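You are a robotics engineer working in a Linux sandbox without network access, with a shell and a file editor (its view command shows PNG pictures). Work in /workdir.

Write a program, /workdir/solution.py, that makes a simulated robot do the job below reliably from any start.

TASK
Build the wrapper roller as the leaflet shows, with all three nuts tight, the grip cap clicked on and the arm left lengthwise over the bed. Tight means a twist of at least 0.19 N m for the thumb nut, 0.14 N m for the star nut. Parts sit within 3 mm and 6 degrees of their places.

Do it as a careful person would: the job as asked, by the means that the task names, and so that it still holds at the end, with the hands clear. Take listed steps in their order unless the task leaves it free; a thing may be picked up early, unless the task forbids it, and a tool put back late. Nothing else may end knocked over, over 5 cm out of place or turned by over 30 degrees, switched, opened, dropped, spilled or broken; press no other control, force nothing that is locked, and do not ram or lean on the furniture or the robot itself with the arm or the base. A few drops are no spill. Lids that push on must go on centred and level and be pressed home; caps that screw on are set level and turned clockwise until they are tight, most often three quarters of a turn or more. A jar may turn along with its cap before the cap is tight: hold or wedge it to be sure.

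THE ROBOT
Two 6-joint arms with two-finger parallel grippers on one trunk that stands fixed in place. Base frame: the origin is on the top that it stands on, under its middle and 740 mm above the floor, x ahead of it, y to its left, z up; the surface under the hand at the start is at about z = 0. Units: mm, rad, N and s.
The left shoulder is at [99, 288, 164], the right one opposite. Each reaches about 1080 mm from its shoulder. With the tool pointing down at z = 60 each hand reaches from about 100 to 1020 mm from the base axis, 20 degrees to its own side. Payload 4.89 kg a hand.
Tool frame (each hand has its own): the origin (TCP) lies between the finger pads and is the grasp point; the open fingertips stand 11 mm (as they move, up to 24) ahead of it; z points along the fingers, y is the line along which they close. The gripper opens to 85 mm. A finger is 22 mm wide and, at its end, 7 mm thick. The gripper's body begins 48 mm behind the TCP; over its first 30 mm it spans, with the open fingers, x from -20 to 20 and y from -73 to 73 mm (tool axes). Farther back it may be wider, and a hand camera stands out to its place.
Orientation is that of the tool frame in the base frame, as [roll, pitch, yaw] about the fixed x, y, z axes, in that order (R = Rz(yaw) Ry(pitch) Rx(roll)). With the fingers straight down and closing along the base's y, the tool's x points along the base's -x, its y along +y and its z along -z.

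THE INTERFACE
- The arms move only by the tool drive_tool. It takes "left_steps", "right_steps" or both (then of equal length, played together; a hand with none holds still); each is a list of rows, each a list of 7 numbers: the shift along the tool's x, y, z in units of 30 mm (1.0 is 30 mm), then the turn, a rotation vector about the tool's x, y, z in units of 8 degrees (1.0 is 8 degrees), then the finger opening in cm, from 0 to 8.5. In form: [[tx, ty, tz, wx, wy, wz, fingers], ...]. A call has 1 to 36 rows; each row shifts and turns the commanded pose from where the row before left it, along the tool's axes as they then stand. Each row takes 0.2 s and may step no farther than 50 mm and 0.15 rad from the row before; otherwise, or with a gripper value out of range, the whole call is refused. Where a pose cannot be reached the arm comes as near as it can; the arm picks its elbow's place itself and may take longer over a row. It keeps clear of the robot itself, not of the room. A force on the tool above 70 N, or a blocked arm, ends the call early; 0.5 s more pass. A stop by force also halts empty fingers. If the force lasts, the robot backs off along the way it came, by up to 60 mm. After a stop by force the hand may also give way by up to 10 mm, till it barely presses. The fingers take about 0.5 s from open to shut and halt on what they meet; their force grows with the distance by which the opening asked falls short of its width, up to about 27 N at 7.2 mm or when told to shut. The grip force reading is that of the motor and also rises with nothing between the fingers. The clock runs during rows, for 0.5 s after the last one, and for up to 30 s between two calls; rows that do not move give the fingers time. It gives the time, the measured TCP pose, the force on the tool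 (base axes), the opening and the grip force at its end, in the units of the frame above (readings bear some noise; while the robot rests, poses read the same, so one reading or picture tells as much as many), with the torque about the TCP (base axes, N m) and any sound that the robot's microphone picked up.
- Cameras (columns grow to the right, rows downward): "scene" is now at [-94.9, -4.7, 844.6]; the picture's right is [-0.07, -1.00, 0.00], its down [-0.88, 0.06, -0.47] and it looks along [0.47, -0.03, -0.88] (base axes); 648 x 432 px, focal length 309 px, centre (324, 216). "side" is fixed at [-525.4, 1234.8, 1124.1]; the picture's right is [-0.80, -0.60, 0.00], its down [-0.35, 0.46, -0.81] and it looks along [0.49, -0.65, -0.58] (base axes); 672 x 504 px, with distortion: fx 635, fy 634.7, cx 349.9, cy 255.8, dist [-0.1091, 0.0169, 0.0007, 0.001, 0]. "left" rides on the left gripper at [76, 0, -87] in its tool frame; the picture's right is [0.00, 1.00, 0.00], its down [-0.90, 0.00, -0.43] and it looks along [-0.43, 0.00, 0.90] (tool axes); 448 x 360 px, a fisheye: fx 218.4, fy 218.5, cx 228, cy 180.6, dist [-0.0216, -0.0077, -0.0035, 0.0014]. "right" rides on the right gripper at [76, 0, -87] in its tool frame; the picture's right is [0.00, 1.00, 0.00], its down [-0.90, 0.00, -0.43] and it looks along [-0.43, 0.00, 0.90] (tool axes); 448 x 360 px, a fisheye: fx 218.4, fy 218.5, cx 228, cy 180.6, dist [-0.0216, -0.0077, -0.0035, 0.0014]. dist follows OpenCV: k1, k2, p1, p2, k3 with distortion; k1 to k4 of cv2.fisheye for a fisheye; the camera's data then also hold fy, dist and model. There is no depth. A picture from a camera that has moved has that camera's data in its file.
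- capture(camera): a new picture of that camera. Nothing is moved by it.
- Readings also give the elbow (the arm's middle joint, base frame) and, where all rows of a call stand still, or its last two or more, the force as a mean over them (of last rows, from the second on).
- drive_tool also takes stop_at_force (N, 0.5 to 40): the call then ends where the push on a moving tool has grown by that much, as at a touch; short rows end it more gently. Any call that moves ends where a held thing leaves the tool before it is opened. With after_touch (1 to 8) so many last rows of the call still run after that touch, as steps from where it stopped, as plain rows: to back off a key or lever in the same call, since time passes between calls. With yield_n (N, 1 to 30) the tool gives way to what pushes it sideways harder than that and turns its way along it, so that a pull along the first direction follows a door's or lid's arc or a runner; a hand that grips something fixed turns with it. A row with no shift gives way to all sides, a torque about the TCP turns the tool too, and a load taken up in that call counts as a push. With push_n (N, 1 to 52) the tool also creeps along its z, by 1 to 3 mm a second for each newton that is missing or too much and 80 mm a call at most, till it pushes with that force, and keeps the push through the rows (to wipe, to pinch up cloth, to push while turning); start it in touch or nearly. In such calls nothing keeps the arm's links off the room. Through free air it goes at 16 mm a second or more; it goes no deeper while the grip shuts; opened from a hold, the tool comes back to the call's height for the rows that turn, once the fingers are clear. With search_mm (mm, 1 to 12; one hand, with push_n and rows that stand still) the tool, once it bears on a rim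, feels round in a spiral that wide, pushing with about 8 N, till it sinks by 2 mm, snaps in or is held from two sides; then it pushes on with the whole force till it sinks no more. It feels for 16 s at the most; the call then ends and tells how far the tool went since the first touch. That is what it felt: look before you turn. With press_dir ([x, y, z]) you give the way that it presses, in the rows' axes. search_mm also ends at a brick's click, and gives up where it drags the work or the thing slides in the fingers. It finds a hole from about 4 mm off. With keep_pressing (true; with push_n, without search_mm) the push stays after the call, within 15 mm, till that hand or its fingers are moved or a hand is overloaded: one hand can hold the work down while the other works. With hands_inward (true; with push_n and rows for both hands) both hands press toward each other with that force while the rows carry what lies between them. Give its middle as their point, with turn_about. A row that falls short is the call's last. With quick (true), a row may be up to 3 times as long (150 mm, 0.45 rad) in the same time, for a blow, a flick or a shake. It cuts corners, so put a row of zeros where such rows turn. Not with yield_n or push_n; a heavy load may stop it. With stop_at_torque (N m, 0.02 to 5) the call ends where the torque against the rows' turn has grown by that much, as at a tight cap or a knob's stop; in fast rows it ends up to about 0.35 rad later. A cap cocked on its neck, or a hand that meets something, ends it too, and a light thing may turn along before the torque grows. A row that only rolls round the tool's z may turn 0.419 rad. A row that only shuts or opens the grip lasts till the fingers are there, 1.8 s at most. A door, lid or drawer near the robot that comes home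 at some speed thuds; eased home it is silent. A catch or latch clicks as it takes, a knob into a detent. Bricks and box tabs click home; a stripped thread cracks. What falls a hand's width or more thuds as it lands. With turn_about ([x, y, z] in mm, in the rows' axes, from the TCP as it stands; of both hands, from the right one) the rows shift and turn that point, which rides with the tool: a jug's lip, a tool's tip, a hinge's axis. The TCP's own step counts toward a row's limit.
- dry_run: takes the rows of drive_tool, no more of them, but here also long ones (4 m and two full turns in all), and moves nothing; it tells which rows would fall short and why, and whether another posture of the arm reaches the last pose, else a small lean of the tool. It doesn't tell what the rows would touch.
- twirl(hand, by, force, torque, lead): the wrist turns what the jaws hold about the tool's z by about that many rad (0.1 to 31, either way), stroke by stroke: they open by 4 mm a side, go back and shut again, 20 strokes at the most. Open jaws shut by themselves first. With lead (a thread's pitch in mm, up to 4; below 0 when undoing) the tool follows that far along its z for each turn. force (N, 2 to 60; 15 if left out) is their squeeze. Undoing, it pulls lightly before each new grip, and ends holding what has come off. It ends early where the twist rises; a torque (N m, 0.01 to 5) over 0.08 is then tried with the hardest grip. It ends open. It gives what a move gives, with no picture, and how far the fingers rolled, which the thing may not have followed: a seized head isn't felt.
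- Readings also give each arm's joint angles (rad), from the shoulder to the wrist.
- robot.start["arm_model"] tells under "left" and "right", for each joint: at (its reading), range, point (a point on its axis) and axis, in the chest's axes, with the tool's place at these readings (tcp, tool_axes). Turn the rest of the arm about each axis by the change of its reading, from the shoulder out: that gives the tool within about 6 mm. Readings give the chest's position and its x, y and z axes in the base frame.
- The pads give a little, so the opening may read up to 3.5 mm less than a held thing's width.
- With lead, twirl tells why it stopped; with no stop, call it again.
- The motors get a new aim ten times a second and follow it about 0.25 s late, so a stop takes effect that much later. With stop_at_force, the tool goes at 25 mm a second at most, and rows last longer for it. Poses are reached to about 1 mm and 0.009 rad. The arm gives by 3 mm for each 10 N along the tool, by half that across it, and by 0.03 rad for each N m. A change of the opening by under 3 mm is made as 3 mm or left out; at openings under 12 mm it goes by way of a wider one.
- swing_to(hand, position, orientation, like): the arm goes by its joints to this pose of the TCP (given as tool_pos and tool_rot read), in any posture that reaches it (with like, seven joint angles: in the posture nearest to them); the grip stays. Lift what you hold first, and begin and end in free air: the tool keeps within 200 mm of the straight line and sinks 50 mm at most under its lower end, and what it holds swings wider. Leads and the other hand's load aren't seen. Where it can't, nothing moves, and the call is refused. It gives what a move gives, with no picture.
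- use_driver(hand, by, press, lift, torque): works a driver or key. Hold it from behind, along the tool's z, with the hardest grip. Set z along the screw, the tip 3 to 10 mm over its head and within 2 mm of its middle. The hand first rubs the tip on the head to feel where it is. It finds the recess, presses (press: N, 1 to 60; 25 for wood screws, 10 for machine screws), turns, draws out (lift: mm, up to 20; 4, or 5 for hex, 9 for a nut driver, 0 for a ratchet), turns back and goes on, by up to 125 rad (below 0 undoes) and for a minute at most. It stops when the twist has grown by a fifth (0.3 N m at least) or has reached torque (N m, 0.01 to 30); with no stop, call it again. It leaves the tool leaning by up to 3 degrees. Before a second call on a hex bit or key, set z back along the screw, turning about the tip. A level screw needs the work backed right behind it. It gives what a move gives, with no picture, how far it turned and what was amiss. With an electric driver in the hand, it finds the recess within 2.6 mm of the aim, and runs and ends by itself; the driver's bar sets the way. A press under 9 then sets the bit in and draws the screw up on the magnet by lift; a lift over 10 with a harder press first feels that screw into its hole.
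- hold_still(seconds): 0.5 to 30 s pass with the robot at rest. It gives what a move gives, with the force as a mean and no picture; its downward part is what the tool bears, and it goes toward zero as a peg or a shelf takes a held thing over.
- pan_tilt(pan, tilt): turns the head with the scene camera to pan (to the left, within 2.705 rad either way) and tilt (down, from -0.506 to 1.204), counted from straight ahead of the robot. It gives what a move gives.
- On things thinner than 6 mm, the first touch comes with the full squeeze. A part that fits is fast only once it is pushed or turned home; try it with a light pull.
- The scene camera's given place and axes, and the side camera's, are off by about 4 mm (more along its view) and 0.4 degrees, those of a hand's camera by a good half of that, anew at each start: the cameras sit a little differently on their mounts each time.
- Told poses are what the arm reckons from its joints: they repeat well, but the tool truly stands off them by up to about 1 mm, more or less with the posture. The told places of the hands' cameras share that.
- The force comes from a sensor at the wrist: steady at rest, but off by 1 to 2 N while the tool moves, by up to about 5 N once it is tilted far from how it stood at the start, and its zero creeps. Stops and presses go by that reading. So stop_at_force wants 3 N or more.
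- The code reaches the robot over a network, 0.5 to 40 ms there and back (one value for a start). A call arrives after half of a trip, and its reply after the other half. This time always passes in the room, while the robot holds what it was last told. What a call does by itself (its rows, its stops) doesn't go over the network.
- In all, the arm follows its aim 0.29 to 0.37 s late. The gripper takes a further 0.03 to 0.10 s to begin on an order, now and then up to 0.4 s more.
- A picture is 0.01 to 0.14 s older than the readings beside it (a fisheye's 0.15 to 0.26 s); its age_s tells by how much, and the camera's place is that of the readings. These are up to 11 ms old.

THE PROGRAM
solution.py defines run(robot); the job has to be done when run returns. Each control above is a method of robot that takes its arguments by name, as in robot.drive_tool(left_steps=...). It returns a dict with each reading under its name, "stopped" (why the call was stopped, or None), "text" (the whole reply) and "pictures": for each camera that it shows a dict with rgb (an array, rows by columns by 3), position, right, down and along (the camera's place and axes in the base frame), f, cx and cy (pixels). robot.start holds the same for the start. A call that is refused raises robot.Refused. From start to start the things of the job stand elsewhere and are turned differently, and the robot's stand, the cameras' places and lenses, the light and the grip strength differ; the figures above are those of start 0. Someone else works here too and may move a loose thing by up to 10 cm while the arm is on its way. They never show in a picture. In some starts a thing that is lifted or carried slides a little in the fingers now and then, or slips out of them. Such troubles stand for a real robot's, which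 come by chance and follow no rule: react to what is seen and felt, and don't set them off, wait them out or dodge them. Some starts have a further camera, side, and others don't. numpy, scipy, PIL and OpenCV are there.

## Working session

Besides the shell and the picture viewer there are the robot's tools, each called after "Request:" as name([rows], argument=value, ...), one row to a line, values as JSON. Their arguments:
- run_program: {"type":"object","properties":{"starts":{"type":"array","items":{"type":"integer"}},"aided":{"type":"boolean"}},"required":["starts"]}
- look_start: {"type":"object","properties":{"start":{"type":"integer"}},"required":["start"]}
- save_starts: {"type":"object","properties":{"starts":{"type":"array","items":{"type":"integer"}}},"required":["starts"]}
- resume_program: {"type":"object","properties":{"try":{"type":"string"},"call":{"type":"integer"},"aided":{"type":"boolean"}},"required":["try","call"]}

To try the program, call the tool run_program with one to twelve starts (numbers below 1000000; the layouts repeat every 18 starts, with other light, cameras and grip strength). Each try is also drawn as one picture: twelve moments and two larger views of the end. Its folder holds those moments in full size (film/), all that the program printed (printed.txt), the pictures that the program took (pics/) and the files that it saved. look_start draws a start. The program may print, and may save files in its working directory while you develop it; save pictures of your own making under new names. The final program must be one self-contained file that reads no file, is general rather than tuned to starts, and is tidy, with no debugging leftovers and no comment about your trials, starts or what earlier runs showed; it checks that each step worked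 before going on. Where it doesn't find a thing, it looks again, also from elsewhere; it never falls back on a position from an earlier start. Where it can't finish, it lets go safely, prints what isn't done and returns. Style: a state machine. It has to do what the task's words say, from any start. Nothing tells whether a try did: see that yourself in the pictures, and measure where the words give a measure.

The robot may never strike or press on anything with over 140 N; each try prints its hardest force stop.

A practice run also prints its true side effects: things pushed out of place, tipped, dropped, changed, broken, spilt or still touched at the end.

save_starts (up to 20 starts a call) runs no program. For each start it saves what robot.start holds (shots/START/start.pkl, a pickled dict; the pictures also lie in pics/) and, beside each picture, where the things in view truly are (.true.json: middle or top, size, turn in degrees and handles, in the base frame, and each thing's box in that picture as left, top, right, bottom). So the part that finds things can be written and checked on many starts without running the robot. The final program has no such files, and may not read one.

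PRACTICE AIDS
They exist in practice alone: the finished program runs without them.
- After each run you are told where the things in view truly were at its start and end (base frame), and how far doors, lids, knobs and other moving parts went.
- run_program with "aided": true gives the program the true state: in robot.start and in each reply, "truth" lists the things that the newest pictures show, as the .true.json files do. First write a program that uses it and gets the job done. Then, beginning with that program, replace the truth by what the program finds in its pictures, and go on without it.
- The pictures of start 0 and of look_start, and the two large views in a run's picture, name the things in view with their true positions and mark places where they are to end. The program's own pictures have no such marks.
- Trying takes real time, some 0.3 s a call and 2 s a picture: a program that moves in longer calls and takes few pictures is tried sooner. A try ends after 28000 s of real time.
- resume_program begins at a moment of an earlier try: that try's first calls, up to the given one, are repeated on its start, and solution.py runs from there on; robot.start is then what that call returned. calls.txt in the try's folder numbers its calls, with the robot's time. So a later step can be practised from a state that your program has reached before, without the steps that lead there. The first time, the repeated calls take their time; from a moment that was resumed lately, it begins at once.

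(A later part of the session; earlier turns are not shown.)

```bash
cd /workdir && sed -n 1,290p src/f_job.py
```

```text
# ---------------------------------------------------------------------------------------------
# The state machine
# ---------------------------------------------------------------------------------------------

class State(enum.Enum):
    SURVEY = enum.auto()           # find the bed, the leaflet and the swing arm
    CALIBRATE = enum.auto()        # learn how the hand cameras sit, and find the other parts
    FIND = enum.auto()             # choose the next step's part
    SEARCH = enum.auto()           # look for a part that is missing
    PLAN = enum.auto()             # choose a hand and a grasp
    PICK = enum.auto()
    CARRY = enum.auto()
    SET_DOWN = enum.auto()         # leave a part on the table, to take it anew
    INSERT = enum.auto()
    FASTEN = enum.auto()           # screw a nut down and tight
    PRESS = enum.auto()            # click the cap on
    VERIFY = enum.auto()
    INSPECT = enum.auto()          # see whether the swing arm lies along the bed
    STRAIGHTEN = enum.auto()
    RECOVER = enum.auto()
    FINISH = enum.auto()           # let go, stand clear and report
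    STOP = enum.auto()


MOST_SETBACKS = 8                  # for one step


class Assembly:
    def __init__(self, robot):
        self.robot = robot
        self.hands = [Hand(robot, side) for side in SIDES]
        self.hand = self.hands[0]  # the one that works
        self.bench = Bench()
        self.todo = leaflet_steps()
        self.views = []            # of the latest survey, each with the hand that took it
        self.part = None           # the part in work, at the pose at which it last lay
        self.grasp = None          # the tool in that part's frame, as planned
        self.width = 0.0           # of the part between the pads
        self.goal = None           # where the part is to be let go, relative to its seat
        self.gap = 0.0             # how far over its seat that is
        self.held = None           # the part in the tool's frame, while it is in the fingers
        self.lost_at = None        # the point near which a missing part should be
        self.surveyed = self.calibrated = self.lengthwise = False
        self.setbacks = 0
        self.dice = np.random.default_rng(0)

    @property
    def step(self):
        return self.todo[0]

    def steps_left(self):
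        return [step for step in self.todo if not step.aside]

    def run(self, state=State.SURVEY):
        while state is not State.STOP:
            try:
                state = getattr(self, state.name.lower())()
            except (Setback, self.robot.Refused) as why:
                print(f"{state.name}: {why}")
                state = State.STOP if state is State.FINISH else State.RECOVER

    # Shared moves

    def other(self, hand):
        return self.hands[1 - self.hands.index(hand)]

    def rest_pose(self, hand, spot=None):
        """Where a hand waits so that the other can work at a spot."""
        poses = [hand.rest(heading * DEG) for heading in (45, 110, 10)]
        if spot is None:
            return poses[0]
        column = spot + np.linspace((0, 0, 0), (0, 0, 400), 9)
        return max(poses, key=lambda pose: min(hand.body(pose).distance(column).min(), 130))

    def use(self, hand, spot=None):
        """Only one hand works at a time; the other waits out of its way."""
        other = self.other(hand)
        rest = self.rest_pose(other, spot)
        if apart(other.pose, rest) > 20:
            other.opening = FULL_OPENING
            other.travel(rest, self.bench.room(idle=Shape()))
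        self.hand, self.bench.idle = hand, other.body(rest)
        return hand

    def nearest_hand(self, point):
        return self.use(min(self.hands, key=lambda hand: np.linalg.norm(hand.shoulder - point)), point)

    def look_around(self):
        """Pictures of the whole table. After a setback they are taken from other places."""
        self.views = []
        offset = self.dice.uniform((0, -50), (70, 50)) * bool(self.setbacks)
        for hand in self.hands:
            self.use(hand).opening = FULL_OPENING
            ys = (540, 310, 80) if hand.side == "left" else (-580, -350, -120)
            for spot in [(450, y) for y in ys] + [(220, y) for y in ys[:0:-1]] + [(260, ys[0])]:
                tool = turn(y=15 * DEG) @ DOWN
                pose = shift(*spot + offset, 400) @ shift(*-apply(tool, MOUNT[:3, 3])) @ tool
                if hand.try_travel(pose, self.bench.room()):
                    self.views.append((hand, hand.look()))
        return [view for _, view in self.views]

    def look_at(self, point, stances):
        """Pictures of a point from those stances that the hand can take: a roll, a lean, a distance."""
        hand = self.hand
        hand.opening = FULL_OPENING
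        heading = hand.posture(shift(*point) @ DOWN)[0]
        for roll, lean, back in stances:
            toward = place(*point, heading + roll * DEG) @ turn(y=lean * DEG) @ DOWN
            if any(hand.try_travel(toward @ shift(z=-back - more), self.bench.room()) for more in (0, 50, 100)):
                yield hand.look()

    def look_down(self, point, back, count):
        stances = [(roll, 0, back) for roll in (0, 90, -90, 150)] + [(0, -25, back), (0, 20, back)]
        return list(itertools.islice(self.look_at(point, stances), count))

    def sort_out(self, views, kinds):
        """Notes the parts of these kinds that the views show lying as they were laid out."""
        bench = self.bench
        found = distinct([part for kind in kinds for part in find_parts(views, kind, [kind.first_rest()], bench.unknown)])
        for kind in kinds:
            wanted = sum(step.kind is kind for step in self.todo)
            bench.loose += [part for part in found if part.kind is kind and part.score > 0.45][:wanted]

    def find_seat(self, view):
        self.surveyed = self.bench.locate(view, self.step)
        if not self.surveyed:
            raise Setback(f"the seat of the {self.step.name} is not where it was")

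    def holding(self):
        return self.held is not None and abs(self.hand.width - self.width) < 6

    def take_hold(self, tool):
        """Feels its way to a pose at which the part lies between the fingers, and shuts them."""
        if self.hand.feel((tool - self.hand.pose)[:3, 3], 8, 5):
            raise Setback(f"the fingers met something on the way to the {self.part.kind.name}")
        self.hand.set_fingers(self.width - 12 if self.width > 40 else 0.0)
        if not -4.5 < self.hand.width - self.width < 3:
            raise Setback(f"the fingers closed to {self.hand.width:.0f} mm on the {self.part.kind.name}")

    def let_go(self, wider):
        """Opens the fingers a little and draws the hand back."""
        self.hand.set_fingers(self.hand.width + wider)
        self.held = None
        self.hand.draw_back((LOOK_BACK, HOVER, HOVER / 2), self.bench.room())

    # States

    def survey(self):
        bench = self.bench
        for hand in self.hands * (bench.bed is None):
            hand.move(raised(hand.pose, max(0.0, 330 - hand.pose[2, 3])))
        views = self.look_around()
        bed = find_bed(views, bench.bed)
        if bench.leaflet is None:
            bench.leaflet = find_leaflet(views, bed)
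        bench.move_bed(bed)
        if bench.arm is not None:
            bench.find_swing(views)
        self.surveyed = True
        if self.calibrated:
            return State.FIND
        bench.loose = []
        self.sort_out(views, [ARM])
        if not bench.loose:
            raise Setback("the swing arm was not found")
        return State.CALIBRATE

    def calibrate(self):
        arm, = self.bench.loose
        stances = (-135, 0, 80), (-90, 20, 170), (-45, 0, 80), (45, 0, 80), (90, -15, 150), (135, 0, 80)
        for hand in self.hands[::-1]:
            spots = {fork: apply(arm.pose, (fork, 0, FORK_TOP)) for fork in FORKS}
            for fork in sorted(FORKS, key=lambda fork: abs(np.hypot(*(spots[fork] - hand.shoulder)[:2]) - 450)):
                self.use(hand, spots[fork])
                views = list(self.look_at(spots[fork], stances))
                if len(views) >= 4:
                    hand.mount, arm.pose = find_mount(views, arm, fork)
                    break
        self.calibrated, self.setbacks = True, 0
        for hand, view in self.views:
            view.correct(hand.mount)
        self.sort_out([view for _, view in self.views], [kind for kind in KINDS.values() if kind is not ARM])
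        return State.FIND

    def find(self):
        if not (self.surveyed and self.calibrated):
            return State.SURVEY
        if not self.todo:
            return State.INSPECT
        parts = self.bench.all_loose(self.step.kind)
        if self.lost_at is not None or not parts:
            return State.SEARCH
        self.part = max(parts, key=lambda part: part.score)
        return State.PLAN

    def rests(self, kind):
        """How a part may lie on its stand, on the table or on the bed."""
        rests = [raised(kind.rest(up), height) for up in kind.ups for height in (0, BED_TOP)]
        return rests + [kind.first_rest()] * bool(kind.stand)

    def search_near(self, point):
        """The step's part, if close pictures show it near a point: lying about, or on the way to its seat."""
        step, kind, seat = self.step, self.step.kind, self.bench.seat(self.step)
        self.nearest_hand(point)
        views = [view.behind(self.bench.fixtures()) for view in self.look_down(point * (1, 1, 0), 150, 3)]
        found = [part for view in views for part in sightings(view, kind, self.rests(kind), self.bench.unknown)]
        found = sorted(found, key=lambda part: -part.score)[:12]
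        if np.hypot(*(apply(seat, kind.middle()) - point)[:2]) < 90:
            found += [Part(kind, raised(seat, height) @ turn(z=yaw * DEG))
                      for height in np.arange(0, step.entry + 3, 3) for yaw in ((0, 20, 40) if kind.fold == 6 else (0,))]
        return pinpoint(views, found) if views else None

    def search(self):
        """Looks near where a part was lost, and failing that wherever there seems to be one."""
        step, kind, point, self.lost_at = self.step, self.step.kind, self.lost_at, None
        part = None if point is None else self.search_near(point)
        if part is None:
            leads = find_parts(self.look_around(), kind, self.rests(kind), self.bench.unknown)
            part = next(filter(None, (self.search_near(lead.middle()) for lead in leads[:4])), None)
        if part is None and not self.bench.all_loose(kind):
            raise Setback(f"no {kind.name} is in sight")
        if part is not None and not step.torque and self.seated(part.pose):
            return self.step_done(part.pose)
        self.bench.loose += [part] * (part is not None)
        return State.FIND

    def plan(self):
        part, step, up = self.part, self.step, lying(self.part.pose)
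        seat = self.bench.seat(step)

        def cost(choice):
            hand, grasp, release = choice
            far = max(np.hypot(*(point - hand.shoulder)[:2]) for point in (part.middle(), seat[:3, 3]))
            return far / 20 + grasp[0] + 3 * release[1] + 12 * max(0, self.setbacks - 1) * self.dice.random()

        choices = itertools.product(self.hands, grasps(part, step), step.releases)
        for hand, (_, width, grasp), release in sorted(choices, key=cost) * (up == UP or step.aside):
            other = self.other(hand)
            room = self.bench.room(part, other.body(self.rest_pose(other, part.middle())))
            picks = pick_options(hand, part, grasp, width + SPARE, room)
            goals = picks and place_options(hand, step, seat, release, grasp, width + 4, room)
            for pose, goal in itertools.product(picks, goals):
                self.use(hand, part.middle())
                self.grasp, self.width, self.goal, self.gap = grasp, width, goal, release[1]
                if self.rehearse(pose @ grasp, seat @ goal @ grasp, room):
                    part.pose = pose
                    return State.PICK
        if step.aside:
            raise Setback(f"no hand can take the {step.name}")
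        spot = self.bench.free_spot(part, UP if up == UP else next_up(part.kind, up), self.hands)
        self.todo.insert(0, self.bench.aside(part, spot))
        return State.PLAN

    def rehearse(self, take, leave, room):
        """Whether the arm can fetch the part and bring it to its goal, with some room to spare at both."""
        hand, inward = self.hand, turn(z=self.hand.posture(take)[0]) @ shift(-8, 0, 14)
        look, lifted = backed(take, LOOK_BACK), backed(shift(*inward[:3, 3]) @ take, HOVER - 14)
        hover = hover_pose(leave, self.step.entry - self.gap)
        there = next(hand.routes(hand.pose, look, self.width + SPARE, room), None)
        back = there and next(hand.routes(lifted, hover, self.width, room, load_points(self.part.kind, self.grasp)), None)
        stops = [look, take, shift(*inward[:3, 3]) @ take, lifted]
        return bool(back) and hand.can_follow(
            there + [line(a, b) for a, b in zip(stops, stops[1:])] + back + [line(hover, leave)])

    def pick(self):
        hand, part, step = self.hand, self.part, self.step
        if part.kind is ARM and not step.aside:                # once held, it hides the pivot stud
            for view in self.look_down(self.bench.seat(step)[:3, 3], 100, 1):
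                self.find_seat(view)
        hand.opening = min(self.width + SPARE, FULL_OPENING)
        hand.travel(backed(part.pose @ self.grasp, LOOK_BACK), self.bench.room())
        self.bench.loose.remove(part)
        self.lost_at = part.middle()
        view = hand.look().behind(self.bench.fitted_parts())
        seen = refit(view, part, 14, np.arange(-3, 4) * 3 * DEG if part.kind.fold or lying(part.pose) != UP else (0.0,))
        if seen.score < 0.33:
            raise Setback(f"the {part.kind.name} is no longer where it was")
        part.pose = seen.pose
        hand.move(backed(part.pose @ self.grasp, HOVER))
        self.take_hold(part.pose @ self.grasp)
        self.held, self.lost_at = inverse(hand.pose) @ part.pose, None
        self.held = shift(y=-apply(self.held, self.grasp[:3, 3])[1]) @ self.held
        self.check_hold(hand.look(), slides=())
        if part.kind.stand:
            self.bench.stands.setdefault(part.kind.name, Shape(part.kind.stand).at(part.pose))
        off = self.off_goal()
        on_stud = not step.aside and np.hypot(*off[:2]) < 3 and off[2] < step.entry - 1
        if on_stud and (step.torque or step.push):
            return State.FASTEN if step.torque else State.PRESS
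        lifted = raised(hand.pose, max(14, on_stud * (step.entry + 5 - off[2])))
```

```bash
cd /workdir && sed -n 291,560p src/f_job.py
```

```text
        hand.follow([line(hand.pose, lifted), line(lifted, backed(lifted, HOVER - 14))], 0.4)
        return State.CARRY

    def tool_goal(self):
        return self.bench.seat(self.step) @ self.goal @ inverse(self.held)

    def off_goal(self):
        """Where the held part is, from where it is to be let go."""
        return (self.hand.pose @ self.held - self.bench.seat(self.step) @ self.goal)[:3, 3]

    def carry(self):
        load = load_points(self.part.kind, inverse(self.held))
        self.hand.travel(hover_pose(self.tool_goal(), self.step.entry - self.gap), self.bench.room(), load)
        return State.SET_DOWN if self.step.aside else State.INSERT

    def approach(self, height):
        """Brings the held part over its goal, and then straight down to a height over it."""
        above = raised(self.tool_goal(), height)
        over = raised(above, max(0.0, self.hand.pose[2, 3] - above[2, 3]))
        self.hand.follow([line(self.hand.pose, over), line(over, above)], 0.5)

    def set_down(self):
        self.approach(min(15, self.off_goal()[2]))
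        self.hand.lower((0, 0, -2) - self.off_goal(), 4)
        self.part.pose, self.part.score = self.bench.seat(self.todo.pop(0)) @ self.goal, 1.0
        self.let_go(12)
        self.bench.loose.append(self.part)
        return State.FIND

    def check_hold(self, view, slides=(2.0, 4.5, 7.0)):
        """Sees how the part sits between the pads; it may have slid down by about one of these lengths."""
        hand, kind = self.hand, self.part.kind
        pose, frame = hand.pose @ self.held, hand.pose @ shift(z=fingertip(hand.width) - 6)
        frame = frame @ turn(y=math.atan2(-frame[2, 0], -frame[2, 2]))
        turns = [0.03, 0.05, 0.03] if kind is ARM else [0, 0, 0.03]
        fit = fine_fit([view], kind.shape, pose, [2, 0.1, 2 if kind is ARM else 0.002, *turns], frame)
        merit = fit.quality + 0.06 - 0.1 * max(0.0, np.linalg.norm((fit.pose - pose)[:3, 3]) - 0.8)
        for slide in slides * (fit.seen > 0.5):
            other = fine_fit([view], kind.shape, raised(pose, -slide), [0.1, 0.1, 2, *turns], frame)
            if other.quality > merit and other.pose[2, 3] < pose[2, 3]:
                fit, merit = other, other.quality
        if fit.quality < 0.25:
            raise Setback(f"the {kind.name} has shifted in the fingers")
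        if fit.seen > 0.5 or kind is ARM:
            self.held = inverse(hand.pose) @ fit.pose

    def insert(self):
        step, gap, view = self.step, self.gap, self.hand.look()
        self.check_hold(view)
        if step.kind is not ARM:
            self.find_seat(view.behind(step.kind.shape.at(self.hand.pose @ self.held)))
        self.approach(max(step.entry - gap, 0) + 5)
        self.hand.heard = False
        if step.kind is ARM:
            self.ease_home()
        elif step.torque or step.push:
            self.tap_home(step.entry - 6, step.entry - 2)
        else:
            self.tap_home(0.0 if gap else -2.5, step.leeway)
        return State.FASTEN if step.torque else State.PRESS if step.push else State.VERIFY

    def tap_home(self, floor, enough):
        """Lowers the held part toward `floor` mm over its goal, until it is within `enough` of
        the goal. Where it meets a rim before that, it taps around for the way in. A part that has
        slid in the fingers unseen seems to stop short, wherever it taps."""
        deepest, missed, aim = np.inf, [], np.zeros(2)
        for count in range(25):
            self.hand.lower(np.r_[aim, floor] - self.off_goal(), 5, rise=2.5 * bool(missed))
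            if self.off_goal()[2] >= enough and count % 6 == 0:
                self.check_hold(self.hand.look())
            off = self.off_goal()
            if off[2] < enough or (floor < 0 and off[2] < min(7, deepest + 1) and len(missed) > 6):
                return
            if off[2] < deepest - 1.5:
                deepest, missed, middle = off[2], [], aim
            missed.append(off[:2] - middle)
            aim = middle + next_tap(missed)
        raise Setback(f"the {self.step.name} stuck {off[2]:.0f} mm above its seat")

    def ease_home(self):
        """The swing arm would turn in the fingers if its far-off hub were pushed. It goes down in
        short steps, and gives way to the forces on the hub."""
        hand, aim, missed, rise = self.hand, np.zeros(2), [], 0.0
        height = PIVOT_SHOULDER + 2 - self.step.seat[2, 3]
        hand.lower(np.r_[aim, height] - self.off_goal(), 5)
        free_force, free_torque = hand.force, hand.torque
        for _ in range(50):
            height = height if rise else max(height - 3.5, -0.5)
            hand.lower(np.r_[aim, height] - self.off_goal(), 5, rise)
            lever = hand.pose[:3, :3] @ self.held[:3, 3] / 1000
            along = lever * (lever @ (hand.force - free_force))
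            push = (along + np.cross(hand.torque - free_torque, lever)) / (lever @ lever)
            print(np.round(aim,1), round(height,1), self.off_goal().round(1), push.round(1))
            if height < 1.5 and (push[2] > 0.6 or height < 0):
                return
            rise = 4.0 * (push[2] > 0.7)
            if rise and np.hypot(*push[:2]) < 0.7:
                missed.append(self.off_goal()[:2])
                aim = next_tap(missed)
            else:
                aim = aim + np.clip(0.4 * push[:2], -0.9, 0.9)
            if push[2] > 1.5:
                self.check_hold(hand.look())
        raise Setback("the swing arm did not go down over the pivot stud")

    def free_rolls(self, tool, opening):
        """How far the tool can roll from a pose, anticlockwise and clockwise."""
        room, turns = self.bench.room(), np.arange(1, 35) * 10 * DEG
        limits = []
        for sense in (-1, 1):
            gaps = self.hand.gaps([tool @ turn(z=sense * a) for a in turns], opening, room)
            limits.append(np.r_[0, turns][np.argmin([gap.min() > 0 for gap in gaps] + [False])])
        return limits

    def fasten(self):
        """Runs a nut down stroke by stroke until it bears, then twists it tight, twice, from fresh grips."""
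        hand, step = self.hand, self.step
        off, opening = self.off_goal(), self.width + 8
        left = off[2]
        point = (self.bench.seat(step) @ self.grasp)[:3, 3] + off * (1, 1, 0)
        notch = (60 if step.kind.fold else 10) * DEG
        back, on = [notch * int(angle / notch + 0.01)
                    for angle in self.free_rolls(shift(*point - hand.pose[:3, 3]) @ hand.pose, opening)]
        stroke = min(back + on, 240 * DEG)
        back, stops, margin = max(0.0, stroke - on), 0, 1.7
        for count in range(45):
            hand.regrip(opening, back, point + (0, 0, max(left, 0)))
            if stops:
                torque = margin * step.torque + max(0.0, -hand.torque[2])
                back, stopped = hand.screw(min(stroke, 55 * DEG), 0.0, torque, 0.03)
                margin = margin if stopped else max(1.3, margin - 0.15)
            elif count and left > 2.5:
                back, stopped = hand.screw(stroke, 0.0, 0.12, ROW_ROLL)
            else:
                back, stopped = hand.screw(stroke, step.pitch, 0.1, ROW_TURN)
            stops = stops + 1 if stopped else 0
            left -= step.pitch * back / (2 * math.pi)
            point[:2] += np.clip(0.08 * hand.force[:2], -0.5, 0.5)
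            print('left',round(left,2),round(back/DEG),stops)
            if stops == 3:
                return State.VERIFY
            if left < -5:
                break
        raise Setback(f"the {step.name} did not come tight")

    def press(self):
        """The pads would slide on the cap, so the shut fingertips push it until it snaps."""
        hand = self.hand
        hand.set_fingers(hand.width + 8)
        hand.move(raised(hand.pose, 16), 0.3)
        hand.set_fingers(0)
        for force in (25, 40):
            if not hand.heard:
                hand.feel(np.array([0, 0, -25]), force, 1.5)
        if not hand.heard:
            hand.drive([raised(hand.pose, -share * self.step.push / STIFFNESS) for share in np.r_[1:11, 9:-1:-2] / 10])
        if not hand.heard:
            raise Setback(f"the {self.step.name} did not click")
        return State.VERIFY

    def seated(self, pose):
        """Whether the step's part sits at its seat if it has this pose."""
        off = inverse(self.bench.seat(self.step)) @ pose
        level = np.hypot(*off[:2, 3]) < (5 if self.step.kind is ARM else 3) and tilt_of(off) < 5 * DEG
        return level and abs(off[2, 3]) < 1.8

    def seen_at_seat(self, view, spin):
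        """The pose of the step's part, turned by about `spin`, if a view shows it at its seat."""
        step, kind = self.step, self.step.kind
        if kind is not ARM:
            self.bench.locate(view.behind(kind.shape.at(self.bench.seat(step))), step)
        seat, view = self.bench.seat(step), view.behind(self.bench.fixtures())
        pose, _ = rough_fit([view], kind.shape, seat @ spin, 2, np.arange(0, 60, 5) * DEG if kind.fold == 6 else (0,))
        fit = fine_fit([view], kind.shape, pose, [1, 1, 1, 0.01, 0.01, 0.05])
        print('off seat',six(inverse(seat)@fit.pose))
        return fit.pose if fit.quality > 0.4 and self.seated(fit.pose) else None

    def step_done(self, pose):
        if self.step.kind is ARM:
            self.bench.arm = place(*pose[:2, 3], self.bench.seat(self.step)[2, 3], yaw_of(pose))
        self.bench.fitted.append(self.todo.pop(0))
        self.setbacks = 0
        return State.FIND

    def verify(self):
        step, seat = self.step, self.bench.seat(self.step)
        spin = turn(z=yaw_of(inverse(seat) @ self.hand.pose @ self.held))
        self.let_go(4 if self.gap else 8)
        middle = apply(seat, step.kind.middle())
        for view in itertools.chain([self.hand.look()], self.look_at(middle, [(90, 0, 110), (-90, 0, 110)])):
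            pose = self.seen_at_seat(view, spin)
            if pose is not None:
                return self.step_done(pose)
        self.lost_at = middle
        raise Setback(f"the {step.name} is not at its seat")

    def inspect(self):
        middle = apply(self.bench.arm, (MIDDLE, 0, 0))
        self.nearest_hand(middle)
        self.lengthwise = abs(self.bench.find_swing(self.look_down(middle, 200, 2))) < 0.5 * DEG
        return State.FINISH if self.lengthwise else State.STRAIGHTEN

    def straighten(self):
        """Takes the roller by its wooden grip and swings it back along the bed."""
        bench, hold, handle = self.bench, HOLDS["grip"], self.bench.fitted[-2]
        self.part, self.width = Part(handle.kind, bench.seat(handle)), hold.width
        way = apply(bench.bed, (POST, 0, 0)) - apply(bench.arm, (POST, 0, 0))
        self.setbacks += 1
        hand = self.nearest_hand(self.part.middle())
        hand.opening = hold.width + SPARE
        for _, _, grasp in grasps(self.part, handle):
            for pose in pick_options(hand, self.part, grasp, hand.opening, bench.room()):
                if hand.try_travel(backed(pose @ grasp, LOOK_BACK), bench.room()):
                    self.take_hold(pose @ grasp)
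                    hand.feel(way * (1, 1, 0), 15)
                    self.let_go(10)
                    return State.INSPECT if self.setbacks < MOST_SETBACKS else State.FINISH
        raise Setback("no hand can take the roller by its grip")

    def recover(self):
        """A part that is still held goes back to where it lay; any other is looked for."""
        self.setbacks += 1
        if self.setbacks > MOST_SETBACKS:
            return State.FINISH
        hand = self.hand
        if self.holding():
            below = self.step.entry - self.gap + 10 - self.off_goal()[2]
            guided = below > 0 and np.hypot(*self.off_goal()[:2]) < 15 and not self.step.aside
            if guided and hand.feel(np.array([0, 0, below]), 15):
                return State.FASTEN if self.step.torque else State.VERIFY
            self.todo = [self.bench.aside(self.part, self.part.pose)] + self.steps_left()
            self.goal, self.gap = np.eye(4), 0.0
            return State.SET_DOWN if np.linalg.norm(self.off_goal()) < 20 else State.CARRY
        if self.held is not None:
            self.lost_at = apply(hand.pose @ self.held, self.part.kind.middle())
        self.todo = self.steps_left()
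        if hand.pose[2, 3] < 170:
            self.let_go(6)
        self.held = None
        return State.FIND

    def finish(self):
        left = [step.name for step in self.steps_left()] + ["swing arm along the bed"] * (not self.lengthwise)
        print("Not done: " + ", ".join(left) if left else "The wrapper roller is built.")
        if self.holding():
            self.hand.feel(np.array([0, 0, -self.hand.pose[2, 3]]), 4, 5)
            self.let_go(10)
        self.use(self.other(self.hand))
        return State.STOP


def run(robot):
    Assembly(robot).run()
```

```bash
cd /workdir && grep -n "" runs/031_start21/trace.txt | sed -n '1,400p' | awk -F: '$1>0' | tail -75 | cut -c1-230; cat dev/x.py
```

```text
326:521   802 DROPPED bearing block 60 40
327:521   802 RECOVER
328:522   804    l drive 3  [242.6, 105.2, 58.6] F [-1.07, -0.01, 0.32] M [-0.03, -0.04, -0.16] w 39.9  
329:524   806    l drive 8  [237.9, 30.9, 101.5] F [-1.19, -0.03, 0.26] M [-0.03, -0.02, -0.15] w 39.9  
330:524   806 ===== 4 inner bearing block
331:524   806 SEARCH
332:533   822    pinpoint 3 11 ('bearing block', array([228.97,  97.14,   7.64]), array([ 1.  , -0.02,  0.05]))
333:533   822    fit 32 pin
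334:533   822 loose [('colla', 523, 244, 0.78), ('beari', 397, 270, 0.75), ('wiper', 305, -469, 0.93), ('drum', 488, -395, 0.71), ('cover', 315, 244, 0.88), ('cover', 127, 208, 0.87), ('thumb', 322, -358, 0.83), ('grip', 499, 304,
335:533   822 ===== 4 inner bearing block
336:534   822 PLAN left part [216.31  93.3    7.03] grasp [21.07  0.   23.32  0.   60.    0.  ] pick [ -26.53  385.71   21.25  -17.68 -139.66] goal [  0.   0.   0.   0.  -0. -80.] cpu 0.3
337:534   822 PICK
338:536   828    l drive 15  [268.1, 107.3, 89.5] F [-1.6, -1.17, 1.3] M [0.14, -0.3, -0.05] w 37.2  
339:537   828    fit 33 pick q=0.53 seen=1.00 d= [-0.75  0.01  0.    0.    0.   -2.38] at [216.28  93.84   7.03] -143.2
340:538   830    l drive 5  [253.8, 102.5, 60.6] F [-1.0, -1.2, 1.43] M [0.12, -0.22, -0.03] w 37.2  
341:539   833    l drive 10 {'force': 8} [238.2, 98.8, 30.4] F [-1.05, -0.75, 5.45] M [0.01, -0.29, -0.04] w 37.2  
342:540   834    l drive 3  [238.6, 98.3, 31.2] F [-1.28, -1.73, 7.41] M [0.03, -0.34, -0.05] w 21.9  
343:541   834    fit 34 check_hold q=0.34 seen=0.78 d= [-1.02 -0.03 -0.    0.   -0.    0.76] at [215.45  93.     7.02] -143.9
344:542   836    l drive 7  [246.7, 100.9, 60.9] F [-1.74, -1.45, 0.84] M [0.21, -0.28, -0.1] w 21.9  
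345:542   836 CARRY
346:544   844 SET_DOWN
347:545   846    l drive 8  [233.4, 67.1, 40.0] F [-1.21, -0.21, 0.0] M [0.01, -0.05, -0.16] w 21.9  
348:546   848    l drive 14 {'force': 4} [234.5, 67.3, 33.4] F [-0.9, -0.3, 0.4] M [0.05, -0.02, -0.12] w 21.9 row 8: TOUCH 
349:547   850    l drive 3  [234.5, 67.3, 33.4] F [-0.73, -0.17, 0.28] M [0.03, 0.0, -0.06] w 33.9  
350:549   852    l drive 8  [247.0, -5.7, 76.5] F [-0.86, -0.33, -0.13] M [0.05, -0.01, -0.12] w 33.9  
351:549   852 ===== 4 inner bearing block
352:550   852 PLAN left part [230.  90.  -0.] grasp [  0.     8.68  43.72 -25.07  25.07  87.44] pick [-27.07 410.71  26.5  -18.63  32.65] goal [0. 0. 0. 0. 0. 0.] cpu 0.1
353:550   852 PICK
354:552   858    l drive 23  [275.5, 98.1, 103.2] F [-1.69, -1.01, 1.58] M [0.13, -0.36, -0.04] w 29.1  
355:553   858    fit 35 pick q=0.65 seen=1.00 d= [-0.75 -0.23  0.   -0.    0.   -0.73] at [235.78  91.64   0.  ] -86.7
356:554   860    l drive 6  [264.4, 93.7, 76.0] F [-1.48, -1.58, 0.85] M [0.18, -0.24, -0.11] w 29.1  
357:555   862    l drive 11 {'force': 8} [245.0, 92.2, 43.9] F [-1.32, -1.64, 1.1] M [0.23, -0.22, -0.14] w 29.1  
358:556   864    l drive 3  [245.0, 92.2, 43.9] F [-1.2, -1.83, 1.32] M [0.25, -0.23, -0.15] w 14.1  
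359:557   864    fit 36 check_hold q=0.48 seen=0.36 d= [-0.32 -0.   -0.   -0.   -0.   -0.07] at [236.1   91.69  -0.  ] -86.7
360:558   866    l drive 7  [255.6, 92.9, 75.8] F [-1.97, -1.63, 0.96] M [0.21, -0.32, -0.14] w 14.1  
361:558   866 CARRY
362:560   868 SET_DOWN
363:561   870    l drive 8  [244.5, 91.6, 58.8] F [-1.4, -1.59, 1.18] M [0.22, -0.26, -0.12] w 14.1  
364:562   873    l drive 13 {'force': 4} [245.2, 92.5, 43.9] F [-2.47, -0.56, 7.05] M [0.15, -0.31, -0.08] w 14.1 row 12: TOUCH 
365:563   875    l drive 3  [245.2, 92.5, 43.9] F [-1.79, -1.54, 1.41] M [0.2, -0.34, -0.11] w 26.1  
366:565   877    l drive 7  [282.7, 95.0, 104.0] F [-2.14, -1.37, 1.33] M [0.16, -0.32, -0.1] w 26.1  
367:565   877 ===== 13 grip
368:566   877 PLAN left part [499.19 304.24  -0.  ] grasp [ 0.   0.  71.4  0.   0.   0. ] pick [  2.39 433.87  -0.    -0.    -2.39] goal [ 0.  0.  0.  0.  0. 45.] cpu 0.3
369:566   877 PICK
370:568   881    l drive 15  [499.0, 304.4, 131.2] F [-1.19, -0.3, 1.03] M [0.04, -0.18, 0.0] w 47.1  
371:569   881    fit 37 pick q=0.81 seen=1.00 d= [ 0.32  0.35 -0.   -0.   -0.    0.  ] at [500.38 304.6   -0.  ] 0.0
372:570   883    l drive 5  [500.4, 304.5, 102.9] F [-0.95, -0.7, 1.3] M [0.1, -0.17, 0.01] w 47.1  
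373:571   885    l drive 9 {'force': 8} [500.5, 304.3, 71.9] F [-1.23, -0.95, 1.27] M [0.11, -0.19, 0.02] w 47.1  
374:572   887    l drive 3  [500.5, 304.3, 72.0] F [-1.25, -0.74, 1.74] M [0.11, -0.22, 0.01] w 31.5  
375:573   887    fit 38 check_hold q=0.72 seen=0.73 d= [ 0.28  0.03  0.    0.    0.   -0.03] at [500.09 304.33   0.  ] 0.0
376:574   889    l drive 7  [500.5, 304.3, 103.9] F [-1.22, -0.54, 1.11] M [0.1, -0.16, 0.0] w 31.5  
377:576   893    l drive 17  [451.7, 453.1, 105.5] F [-0.62, 0.95, 0.69] M [-0.08, 0.04, -0.06] w 31.5  
378:577   894    l drive 3  [451.7, 453.1, 105.5] F [-0.44, 0.74, 0.95] M [-0.11, 0.01, -0.09] w 51.9  
379:577   894 DROPPED grip 40 40
380:577   894 RECOVER
381:578   896    l drive 3  [451.7, 453.1, 105.5] F [-0.47, 0.72, 0.97] M [-0.13, 0.08, -0.08] w 57.9  
382:579   896   dry left hand would fall short: row 1 (row 1: the arm would meet the robot's body; short by 75.0 mm and 0.0 rad; another posture of the arm reaches the last pose)
383:580   896   dry left hand would fall short: row 1 (row 1: the arm would meet the robot's body; short by 39.0 mm and 0.0 rad; no clear posture reaches the last pose from here; i
384:581   896   dry left hand would fall short: row 1 (row 1: the arm would meet the robot's body; short by 18.0 mm and 0.0 rad; no clear posture reaches the last pose from here; i
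385:581   896 ===== 13 grip
386:581   896 SEARCH
387:590   909    pinpoint 3 11 ('grip', array([433.75, 435.99,  15.34]), array([ 1.  , -0.  ,  0.02]))
388:590   909    fit 39 pin
389:590   909 loose [('colla', 523, 244, 0.78), ('beari', 397, 270, 0.75), ('wiper', 305, -469, 0.93), ('drum', 488, -395, 0.71), ('cover', 315, 244, 0.88), ('cover', 127, 208, 0.87), ('thumb', 322, -358, 0.83), ('thumb', 226, -23
390:590   909 ===== 13 grip
391:591   909 PLAN left part [458.1  464.5   14.74] grasp [11.79  0.   44.74  0.   60.    0.  ] pick [ 11.18 271.85 -23.57  17.53  34.64] goal [ 0. -0.  0. -0.  0. 20.] cpu 0.2
392:591   909 PICK
393:593   916    l drive 24  [406.9, 406.2, 88.1] F [-0.7, -0.03, 0.94] M [0.0, 0.01, -0.01] w 46.8  
394:594   916    fit 40 pick q=0.66 seen=1.00 d= [ 0.41 -0.03  0.    0.   -0.   -0.06] at [457.67 463.57  14.74] 49.7
395:595   918    l drive 5  [417.2, 415.7, 58.9] F [-0.57, 0.34, 0.77] M [-0.05, -0.02, -0.03] w 46.8  
396:596   921    l drive 10 {'force': 8} [428.7, 429.5, 27.1] F [-0.61, -0.23, 0.58] M [0.0, -0.07, -0.04] w 46.8  
397:597   922    l drive 3  [428.8, 429.6, 27.2] F [-0.97, -0.13, 0.64] M [-0.03, -0.08, -0.06] w 29.7  
398:598   922    fit 41 check_hold q=0.50 seen=0.77 d= [ 0.27  0.05 -0.    0.   -0.    0.21] at [457.68 463.2   14.74] 49.5
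399:599   924    l drive 7  [421.9, 421.9, 59.0] F [-0.75, 0.43, 0.03] M [-0.1, -0.03, -0.09] w 29.7  
400:599   924 CARRY
# drop parts, tilted, and let the program set them upright again
def experiment(job,state):
    NAME={'swing arm':'swing arm','collar':'brass collar','star nut':'star nut','bearing block':'bearing block','wiper':'dough wiper','drum':'steel drum','cover':'bearing cover','thumb nut':'thumb nut','grip':'wooden grip','cap':'grip cap'}
    def go(state,until):
        for _ in range(60):
            if state is State.STOP or until(state): return state
            try: state=getattr(job,state.name.lower())()
            except (Setback,job.robot.Refused) as why: state=State.STOP if state is State.FINISH else State.RECOVER
            if state is State.FINISH: return State.STOP
        return State.STOP
    def truth(kind,near):
        th=Dv.truth or []; th=th.get('things',[]) if isinstance(th,dict) else th
        return [(t['centre'],t.get('size'),t.get('yaw')) for t in th if t['name']==NAME[kind.name] and np.hypot(*(np.array(t['centre'][:2])-near[:2]))<150]
    for index,tilt,height,where in DROPS:
        job.todo=[job.all_steps[index]]; job.setbacks=0; job.lost_at=None; kind=job.step.kind
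        if go(State.FIND,lambda s:s is State.CARRY and not job.step.aside) is State.STOP: _print(kind.name,'not picked'); continue
        hand=job.hand; load=load_points(kind,inverse(job.held))
        spot=apply(job.bench.bed,where) if where else apply(job.bench.free_spot(job.part,UP,[hand]),kind.middle())
        ok=False
        for yaw in (0,60,-60,120,-120,180):
            tool=turn(z=hand.posture(shift(*spot)@DOWN)[0]+yaw*DEG)@turn(y=-min(tilt,75)*DEG)@DOWN
            tool[:3,3]=spot-apply(tool@job.held,kind.middle()); tool=raised(tool,height+(10 if where else 0)-apply(tool,load)[:,2].min())
            if hand.gaps([tool],job.width,job.bench.room(),load)[0].min()>5 and hand.try_travel(tool,job.bench.room(),load,5): ok=True; break
        if not ok: _print('no drop pose')
        if tilt>75:
            poses=[hand.pose@turn(y=k*0.14) for k in range(1,4)]
        hand.set_fingers(hand.width+20); T('DROPPED',kind.name,tilt,height)
        n0=Dv.n; first=[]
        def until(s):
            if s is State.PLAN and not first: first.append((job.part.middle().round(),job.part.pose[2,:3].round(2),truth(kind,job.part.middle())))
            return s is State.CARRY and not job.step.aside
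        end=go(State.RECOVER,until)
        _print(kind.name,tilt,height,'at',spot[:2].round(),'calls',n0,Dv.n,'setbacks',job.setbacks,end.name,first)
        if end is State.CARRY:
            job.todo=[job.bench.aside(job.part,job.part.pose)]+job.todo; job.goal,job.gap=np.eye(4),0.0
            go(State.CARRY,lambda s:s is State.FIND)
DROPS=[(10,70,60,None),(3,70,60,None),(14,70,60,None),(2,70,30,None),(4,60,40,None),(13,40,40,None)]
```

```bash
cd /workdir && ls runs/031_start21 | head -80 | tr '\n' ' '; cat dev/hooks.py; cat pics.py fits.py; cat mk.py
```

```text
calls.txt film film.png fit001.jpg fit002.jpg fit003.jpg fit004.jpg fit005.jpg fit006.jpg fit007.jpg fit008.jpg fit009.jpg fit010.jpg fit011.jpg fit012.jpg fit013.jpg fit014.jpg fit015.jpg fit016.jpg fit017.jpg fit018.jpg fit019.jpg fit020.jpg fit021.jpg fit022.jpg fit023.jpg fit024.jpg fit025.jpg fit026.jpg fit027.jpg fit028.jpg fit029.jpg fit030.jpg fit031.jpg fit032.jpg fit033.jpg fit034.jpg fit035.jpg fit036.jpg fit037.jpg fit038.jpg fit039.jpg fit040.jpg fit041.jpg pics printed.txt snaps.pkl solution.py trace.txt 

# ======================= development hooks =======================
import base64, pickle, sys, time, traceback, zlib
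np.set_printoptions(suppress=True, precision=2, linewidth=200)
class Dv: n=0; t=0; log=open('trace.txt','w'); state=''; job=None; fits=[]; nfit=0; step=0
_print=print
def T(*a): _print(f'{Dv.n:3d} {Dv.t:5.0f}',*a,file=Dv.log,flush=True)
def print(*a): T('     >',*a)
def six(p): return np.r_[p[:3,3],rotation_of(p)/DEG]
def short(s):
    if not s: return ''
    for a,b in (('the force on the tool changed by as much as was asked','TOUCH'),("; the commanded pose now lies on the row's line, as far along as the tool got",''),('the force on the tool passed its limit at','LIMIT'),(' (the readings are from after the stop)',''),('; the commanded pose is now the measured one',' [cmd=meas]'),(' (left hand)',''),(' (right hand)',''),('stopped in ','')): s=s.replace(a,b)
    return s
class Spy:
    def __init__(s,r): s.r=r; s.start=r.start; s.Refused=r.Refused
    def __getattr__(s,name):
        def f(**k):
            Dv.n+=1
            try: rep=getattr(s.r,name)(**k)
            except s.r.Refused as e:
                T('  REFUSED',name,str(e)[:200]); raise
            Dv.t=rep.get('time_s',Dv.t); Dv.truth=rep.get('truth') or getattr(Dv,'truth',None)
            if name=='dry_run':
                if 'every row' not in rep['text']: T('  dry',rep['text'][:160].replace('\n',' | '))
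            elif name!='capture':
                side=k.get('hand') or ('left' if 'left_steps' in k else 'right' if 'right_steps' in k else Dv.job.hand.side)
                opt={a.replace('stop_at_',''):b for a,b in k.items() if not a.endswith('_steps') and a not in('press_dir','hand')}
                extra={a:b for a,b in rep.items() if not a.startswith(('left','right','chest','head','stopped in','stops so')) and a not in('text','pictures','time_s','stopped','truth')}
                if opt or rep['stopped'] or extra or Dv.state in('PICK','FASTEN','VERIFY','INSERT','PRESS','STRAIGHTEN','SET_DOWN','RECOVER'):
                    T('  ',side[0],name[:5],len(k.get(side+'_steps',[])),opt or '',rep[side+'_tool_pos'],'F',rep.get(side+'_mean force',rep[side+'_ft_force']),'M',rep[side+'_torque'],'w',rep[side+'_gripper_width'],short(rep['stopped']),extra or '')
            return rep
        return f
_ff=fine_fit
def overlay(view,shape,pose,region,size=200):
    pts=outline(view,shape,pose,region,density=0.8)[0]
    if len(pts)<3: pts=shape.at(pose).points()
    px=view.project(pts); c=(px.min(0)+px.max(0))/2; h=min(max(np.ptp(px,axis=0).max()/2*1.25,40),220); k=size/h
    M=np.array([[k,0,size-k*c[0]],[0,k,size-k*c[1]]])
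    im=cv2.warpAffine(view.picture['rgb'][:,:,::-1],M,(2*size,2*size),flags=cv2.INTER_CUBIC)
    for p in px@M[:,:2].T+M[:,2]: cv2.circle(im,(int(p[0]*8),int(p[1]*8)),4,(0,255,0),-1,cv2.LINE_AA,3)
    return im
def fine_fit(views,shape,guess,doubt,frame=None,region=None,mount=None,**k):
    out=_ff(views,shape,guess,doubt,frame,region,mount,**k)
    who=sys._getframe(1).f_code.co_name
    if who=='refit': who=sys._getframe(2).f_code.co_name
    if who not in('sightings','find_bed','<listcomp>','pinpoint') and views and not (who=='check_hold' and doubt[0]<1):
        fit=out[0] if mount is not None else out; fr=guess if frame is None else frame
        Dv.nfit+=1
        T('   fit',Dv.nfit,who,f'q={fit.quality:.2f} seen={fit.seen:.2f} d=',six(inverse(fr)@fit.pose@inverse(guess)@fr),'at',fit.pose[:3,3],f'{yaw_of(fit.pose)/DEG:.1f}', *(['mount',six(out[1])] if mount is not None else []))
        im=overlay(views[0],shape,fit.pose,region); cv2.putText(im,f'{Dv.nfit} {who} {fit.quality:.2f}',(4,16),0,0.55,(0,255,255),1)
        cv2.imwrite(f'fit{Dv.nfit:03d}.jpg',im,[cv2.IMWRITE_JPEG_QUALITY,88])
    return out
_pp=pinpoint
def pinpoint(views,parts):
    p=_pp(views,parts); T('   pinpoint',len(views),len(parts),None if p is None else (p.kind.name,p.middle(),p.pose[2,:3]))
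    if p is not None:
        Dv.nfit+=1; T('   fit',Dv.nfit,'pin'); cv2.imwrite(f'fit{Dv.nfit:03d}.jpg',np.hstack([overlay(v,p.kind.shape,p.pose,None) for v in views]))
    return p
_ch=Assembly.check_hold
def check_hold(job,view,**k):
    before=job.held; _ch(job,view,**k); d=(job.hand.pose@job.held-job.hand.pose@before)[:3,3]
    if np.linalg.norm(d)>1.2: T('   SLID',d)
Assembly.check_hold=check_hold
def snap(job,state):
    b=job.bench; steps=job.all_steps
    P=lambda p:(p.kind.name,p.pose,p.score)
    d=dict(state=state,n=Dv.n,bed=b.bed,arm=b.arm,leaflet=b.leaflet,loose=[P(p) for p in b.loose],fitted=[steps.index(s) for s in b.fitted],todo=[steps.index(s) for s in job.todo if s in steps],
        hands=[(h.mount,h.opening) for h in job.hands],busy=None if job.hand is None else job.hands.index(job.hand),held=job.held,
        part=None if job.part is None else (b.loose.index(job.part) if job.part in b.loose else P(job.part)),
        plan=dict(grasp=job.grasp,goal=job.goal),job={k:getattr(job,k) for k in('lost_at','calibrated','setbacks','width','gap')},aside=[(s.kind.name,s.seat) for s in job.todo if s.aside],
        stands={k:v.groups[0][0] for k,v in b.stands.items()})
    with open('snaps.pkl','ab') as f: pickle.dump(d,f)
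def restore(job,d):
    b=job.bench; steps=job.all_steps; P=lambda t:Part(KINDS[t[0]],t[1],t[2])
    b.bed,b.arm,b.leaflet=d['bed'],d['arm'],d['leaflet']; b.loose=[P(t) for t in d['loose']]
    b.stands={k:Shape(KINDS[k].stand).at(v) for k,v in d.get('stands',{}).items()}
    if d['part'] is not None and not isinstance(d['part'],int): job.width=HOLDS[d['part'][0]].width
    b.fitted=[steps[i] for i in d['fitted']]; job.todo=[steps[i] for i in d['todo']]
    for h,(m,o) in zip(job.hands,d['hands']): h.mount,h.opening=m,o
    job.hand=job.hands[d['busy'] or 0]; job.held=d['held']
    job.part=None if d['part'] is None else b.loose[d['part']] if isinstance(d['part'],int) else P(d['part'])
    if d['plan']: job.grasp,job.goal=d['plan']['grasp'],d['plan']['goal']
    vars(job).update(d.get('job',dict(calibrated=True))); job.surveyed=b.bed is not None
    job.todo=[Step(k,KINDS[k],False,s,0.0,aside=True) for k,s in d.get('aside',[])]+job.todo
    if job.hand: b.idle=job.other(job.hand).body(job.other(job.hand).pose)
    Dv.n=d['n']; return State[d['state']]
def spied(name):
    inner=getattr(Assembly,name.lower())
    def f(job):
        Dv.state=name; snap(job,name); t0=time.process_time()
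        if name=='FIND' and job.todo and not job.step.aside:
            if STOP_AT is not None and job.all_steps.index(job.step)>=STOP_AT: return State.STOP
            T('=====',job.all_steps.index(job.step),job.step.name)
        elif name!='PLAN': T(name)
        try: nxt=inner(job)
        except Exception as e: T('  !!',type(e).__name__,e); raise
        if name=='PLAN' and nxt is State.PICK:
            p=job; h=p.hand
            T('PLAN',h.side,'part',job.part.pose[:3,3],'grasp',six(p.grasp@DOWN),'pick',np.array(h.posture(job.part.pose@p.grasp))*[57.3,1,57.3,57.3,57.3],'goal',six(p.goal),f'cpu {time.process_time()-t0:.1f}')
        if name in('CALIBRATE','SEARCH'): T('loose',[(p.kind.name[:5],*p.middle()[:2].round().astype(int).tolist(),round(p.score,2)) for p in job.bench.loose])
        return nxt
    setattr(Assembly,name.lower(),f)
SNAP=None; STOP_AT=None
def experiment(job,state): job.run(state)
#EXTRA
def run(robot):
    for s in State:
        if s is not State.STOP: spied(s.name)
    job=Dv.job=Assembly(Spy(robot)); job.all_steps=list(job.todo)
    state=restore(job,pickle.loads(zlib.decompress(base64.b64decode(SNAP)))) if SNAP else State.SURVEY
    try: experiment(job,state)
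    except Exception: traceback.print_exc(limit=-4,file=sys.stdout)
    _print('calls',Dv.n,'time',Dv.t,'todo',len(job.todo))
# pics.py RUN call call ... [full] : crops of the pictures taken at these calls
import sys,glob,cv2,numpy as np
run=glob.glob(f'runs/{sys.argv[1]}*')[0]
fs=sorted((f for f in glob.glob(run+'/pics/*.png') if 'left' in f or 'right' in f),key=lambda f:int(f.split('/')[-1].split('_')[0]))
caps=[int(l.split()[0]) for l in open(run+'/calls.txt') if l.split()[-1]=='capture']
m=dict(zip(caps[::-1],fs[::-1]))
ims=[cv2.imread(m[min(m,key=lambda c:abs(c-int(i)))]) for i in sys.argv[2:] if i!='full']
ims=[i if 'full' in sys.argv else cv2.resize(i[125:255,163:293],None,fx=2.4,fy=2.4,interpolation=cv2.INTER_CUBIC) for i in ims]
n=min(3 if 'full' in sys.argv else 4,len(ims))
while len(ims)%n: ims.append(ims[0]*0)
cv2.imwrite('v/a.png',np.vstack([np.hstack(ims[i:i+n]) for i in range(0,len(ims),n)]))
import sys,glob,cv2,numpy as np
run=glob.glob(f'runs/{sys.argv[1]}*')[0]; ims=[cv2.imread(f'{run}/fit{int(n):03d}.jpg') for n in sys.argv[2:]]
n=min(4,len(ims)) if len(ims)!=6 else 3
while len(ims)%n: ims.append(ims[0]*0)
im=np.vstack([np.hstack(ims[i:i+n]) for i in range(0,len(ims),n)])
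cv2.imwrite('v/a.png',cv2.resize(im,None,fx=.8,fy=.8,interpolation=cv2.INTER_AREA) if n==4 else im)
"""mk.py [final] [stop=N] [snap=RUN:CALL[:STATE]] [exp=FILE]"""
import sys,glob,pickle,zlib,base64
A=dict((a.split('=')+[1])[:2] for a in sys.argv[1:])
src='\n\n\n'.join(open(f).read().strip('\n') for f in sorted(glob.glob('src/?_*.py')))+'\n'
def snaps(run):
    out=[]
    with open(run+'/snaps.pkl','rb') as f:
        while True:
            try: out.append(pickle.load(f))
            except EOFError: return out
if 'final' not in A:
    extra=''
    if 'stop' in A: extra+=f"STOP_AT={A['stop']}\n"
    if 'snap' in A:
        run,call,*st=A['snap'].split(':'); run=glob.glob(f'runs/{run}*')[0]
        d=[d for d in snaps(run) if d['n']==int(call) and (not st or d['state']==st[0])][0]
        print(run,d['state'],d['n'],'step',d['todo'][:1])
        extra+=f"SNAP={base64.b64encode(zlib.compress(pickle.dumps(d)))!r}\n"
    if 'exp' in A: extra+=open(A['exp']).read()+'\n'
    src+=open('dev/hooks.py').read().replace('#EXTRA\n',extra)
open('solution.py','w').write(src); compile(src,'solution.py','exec')
```

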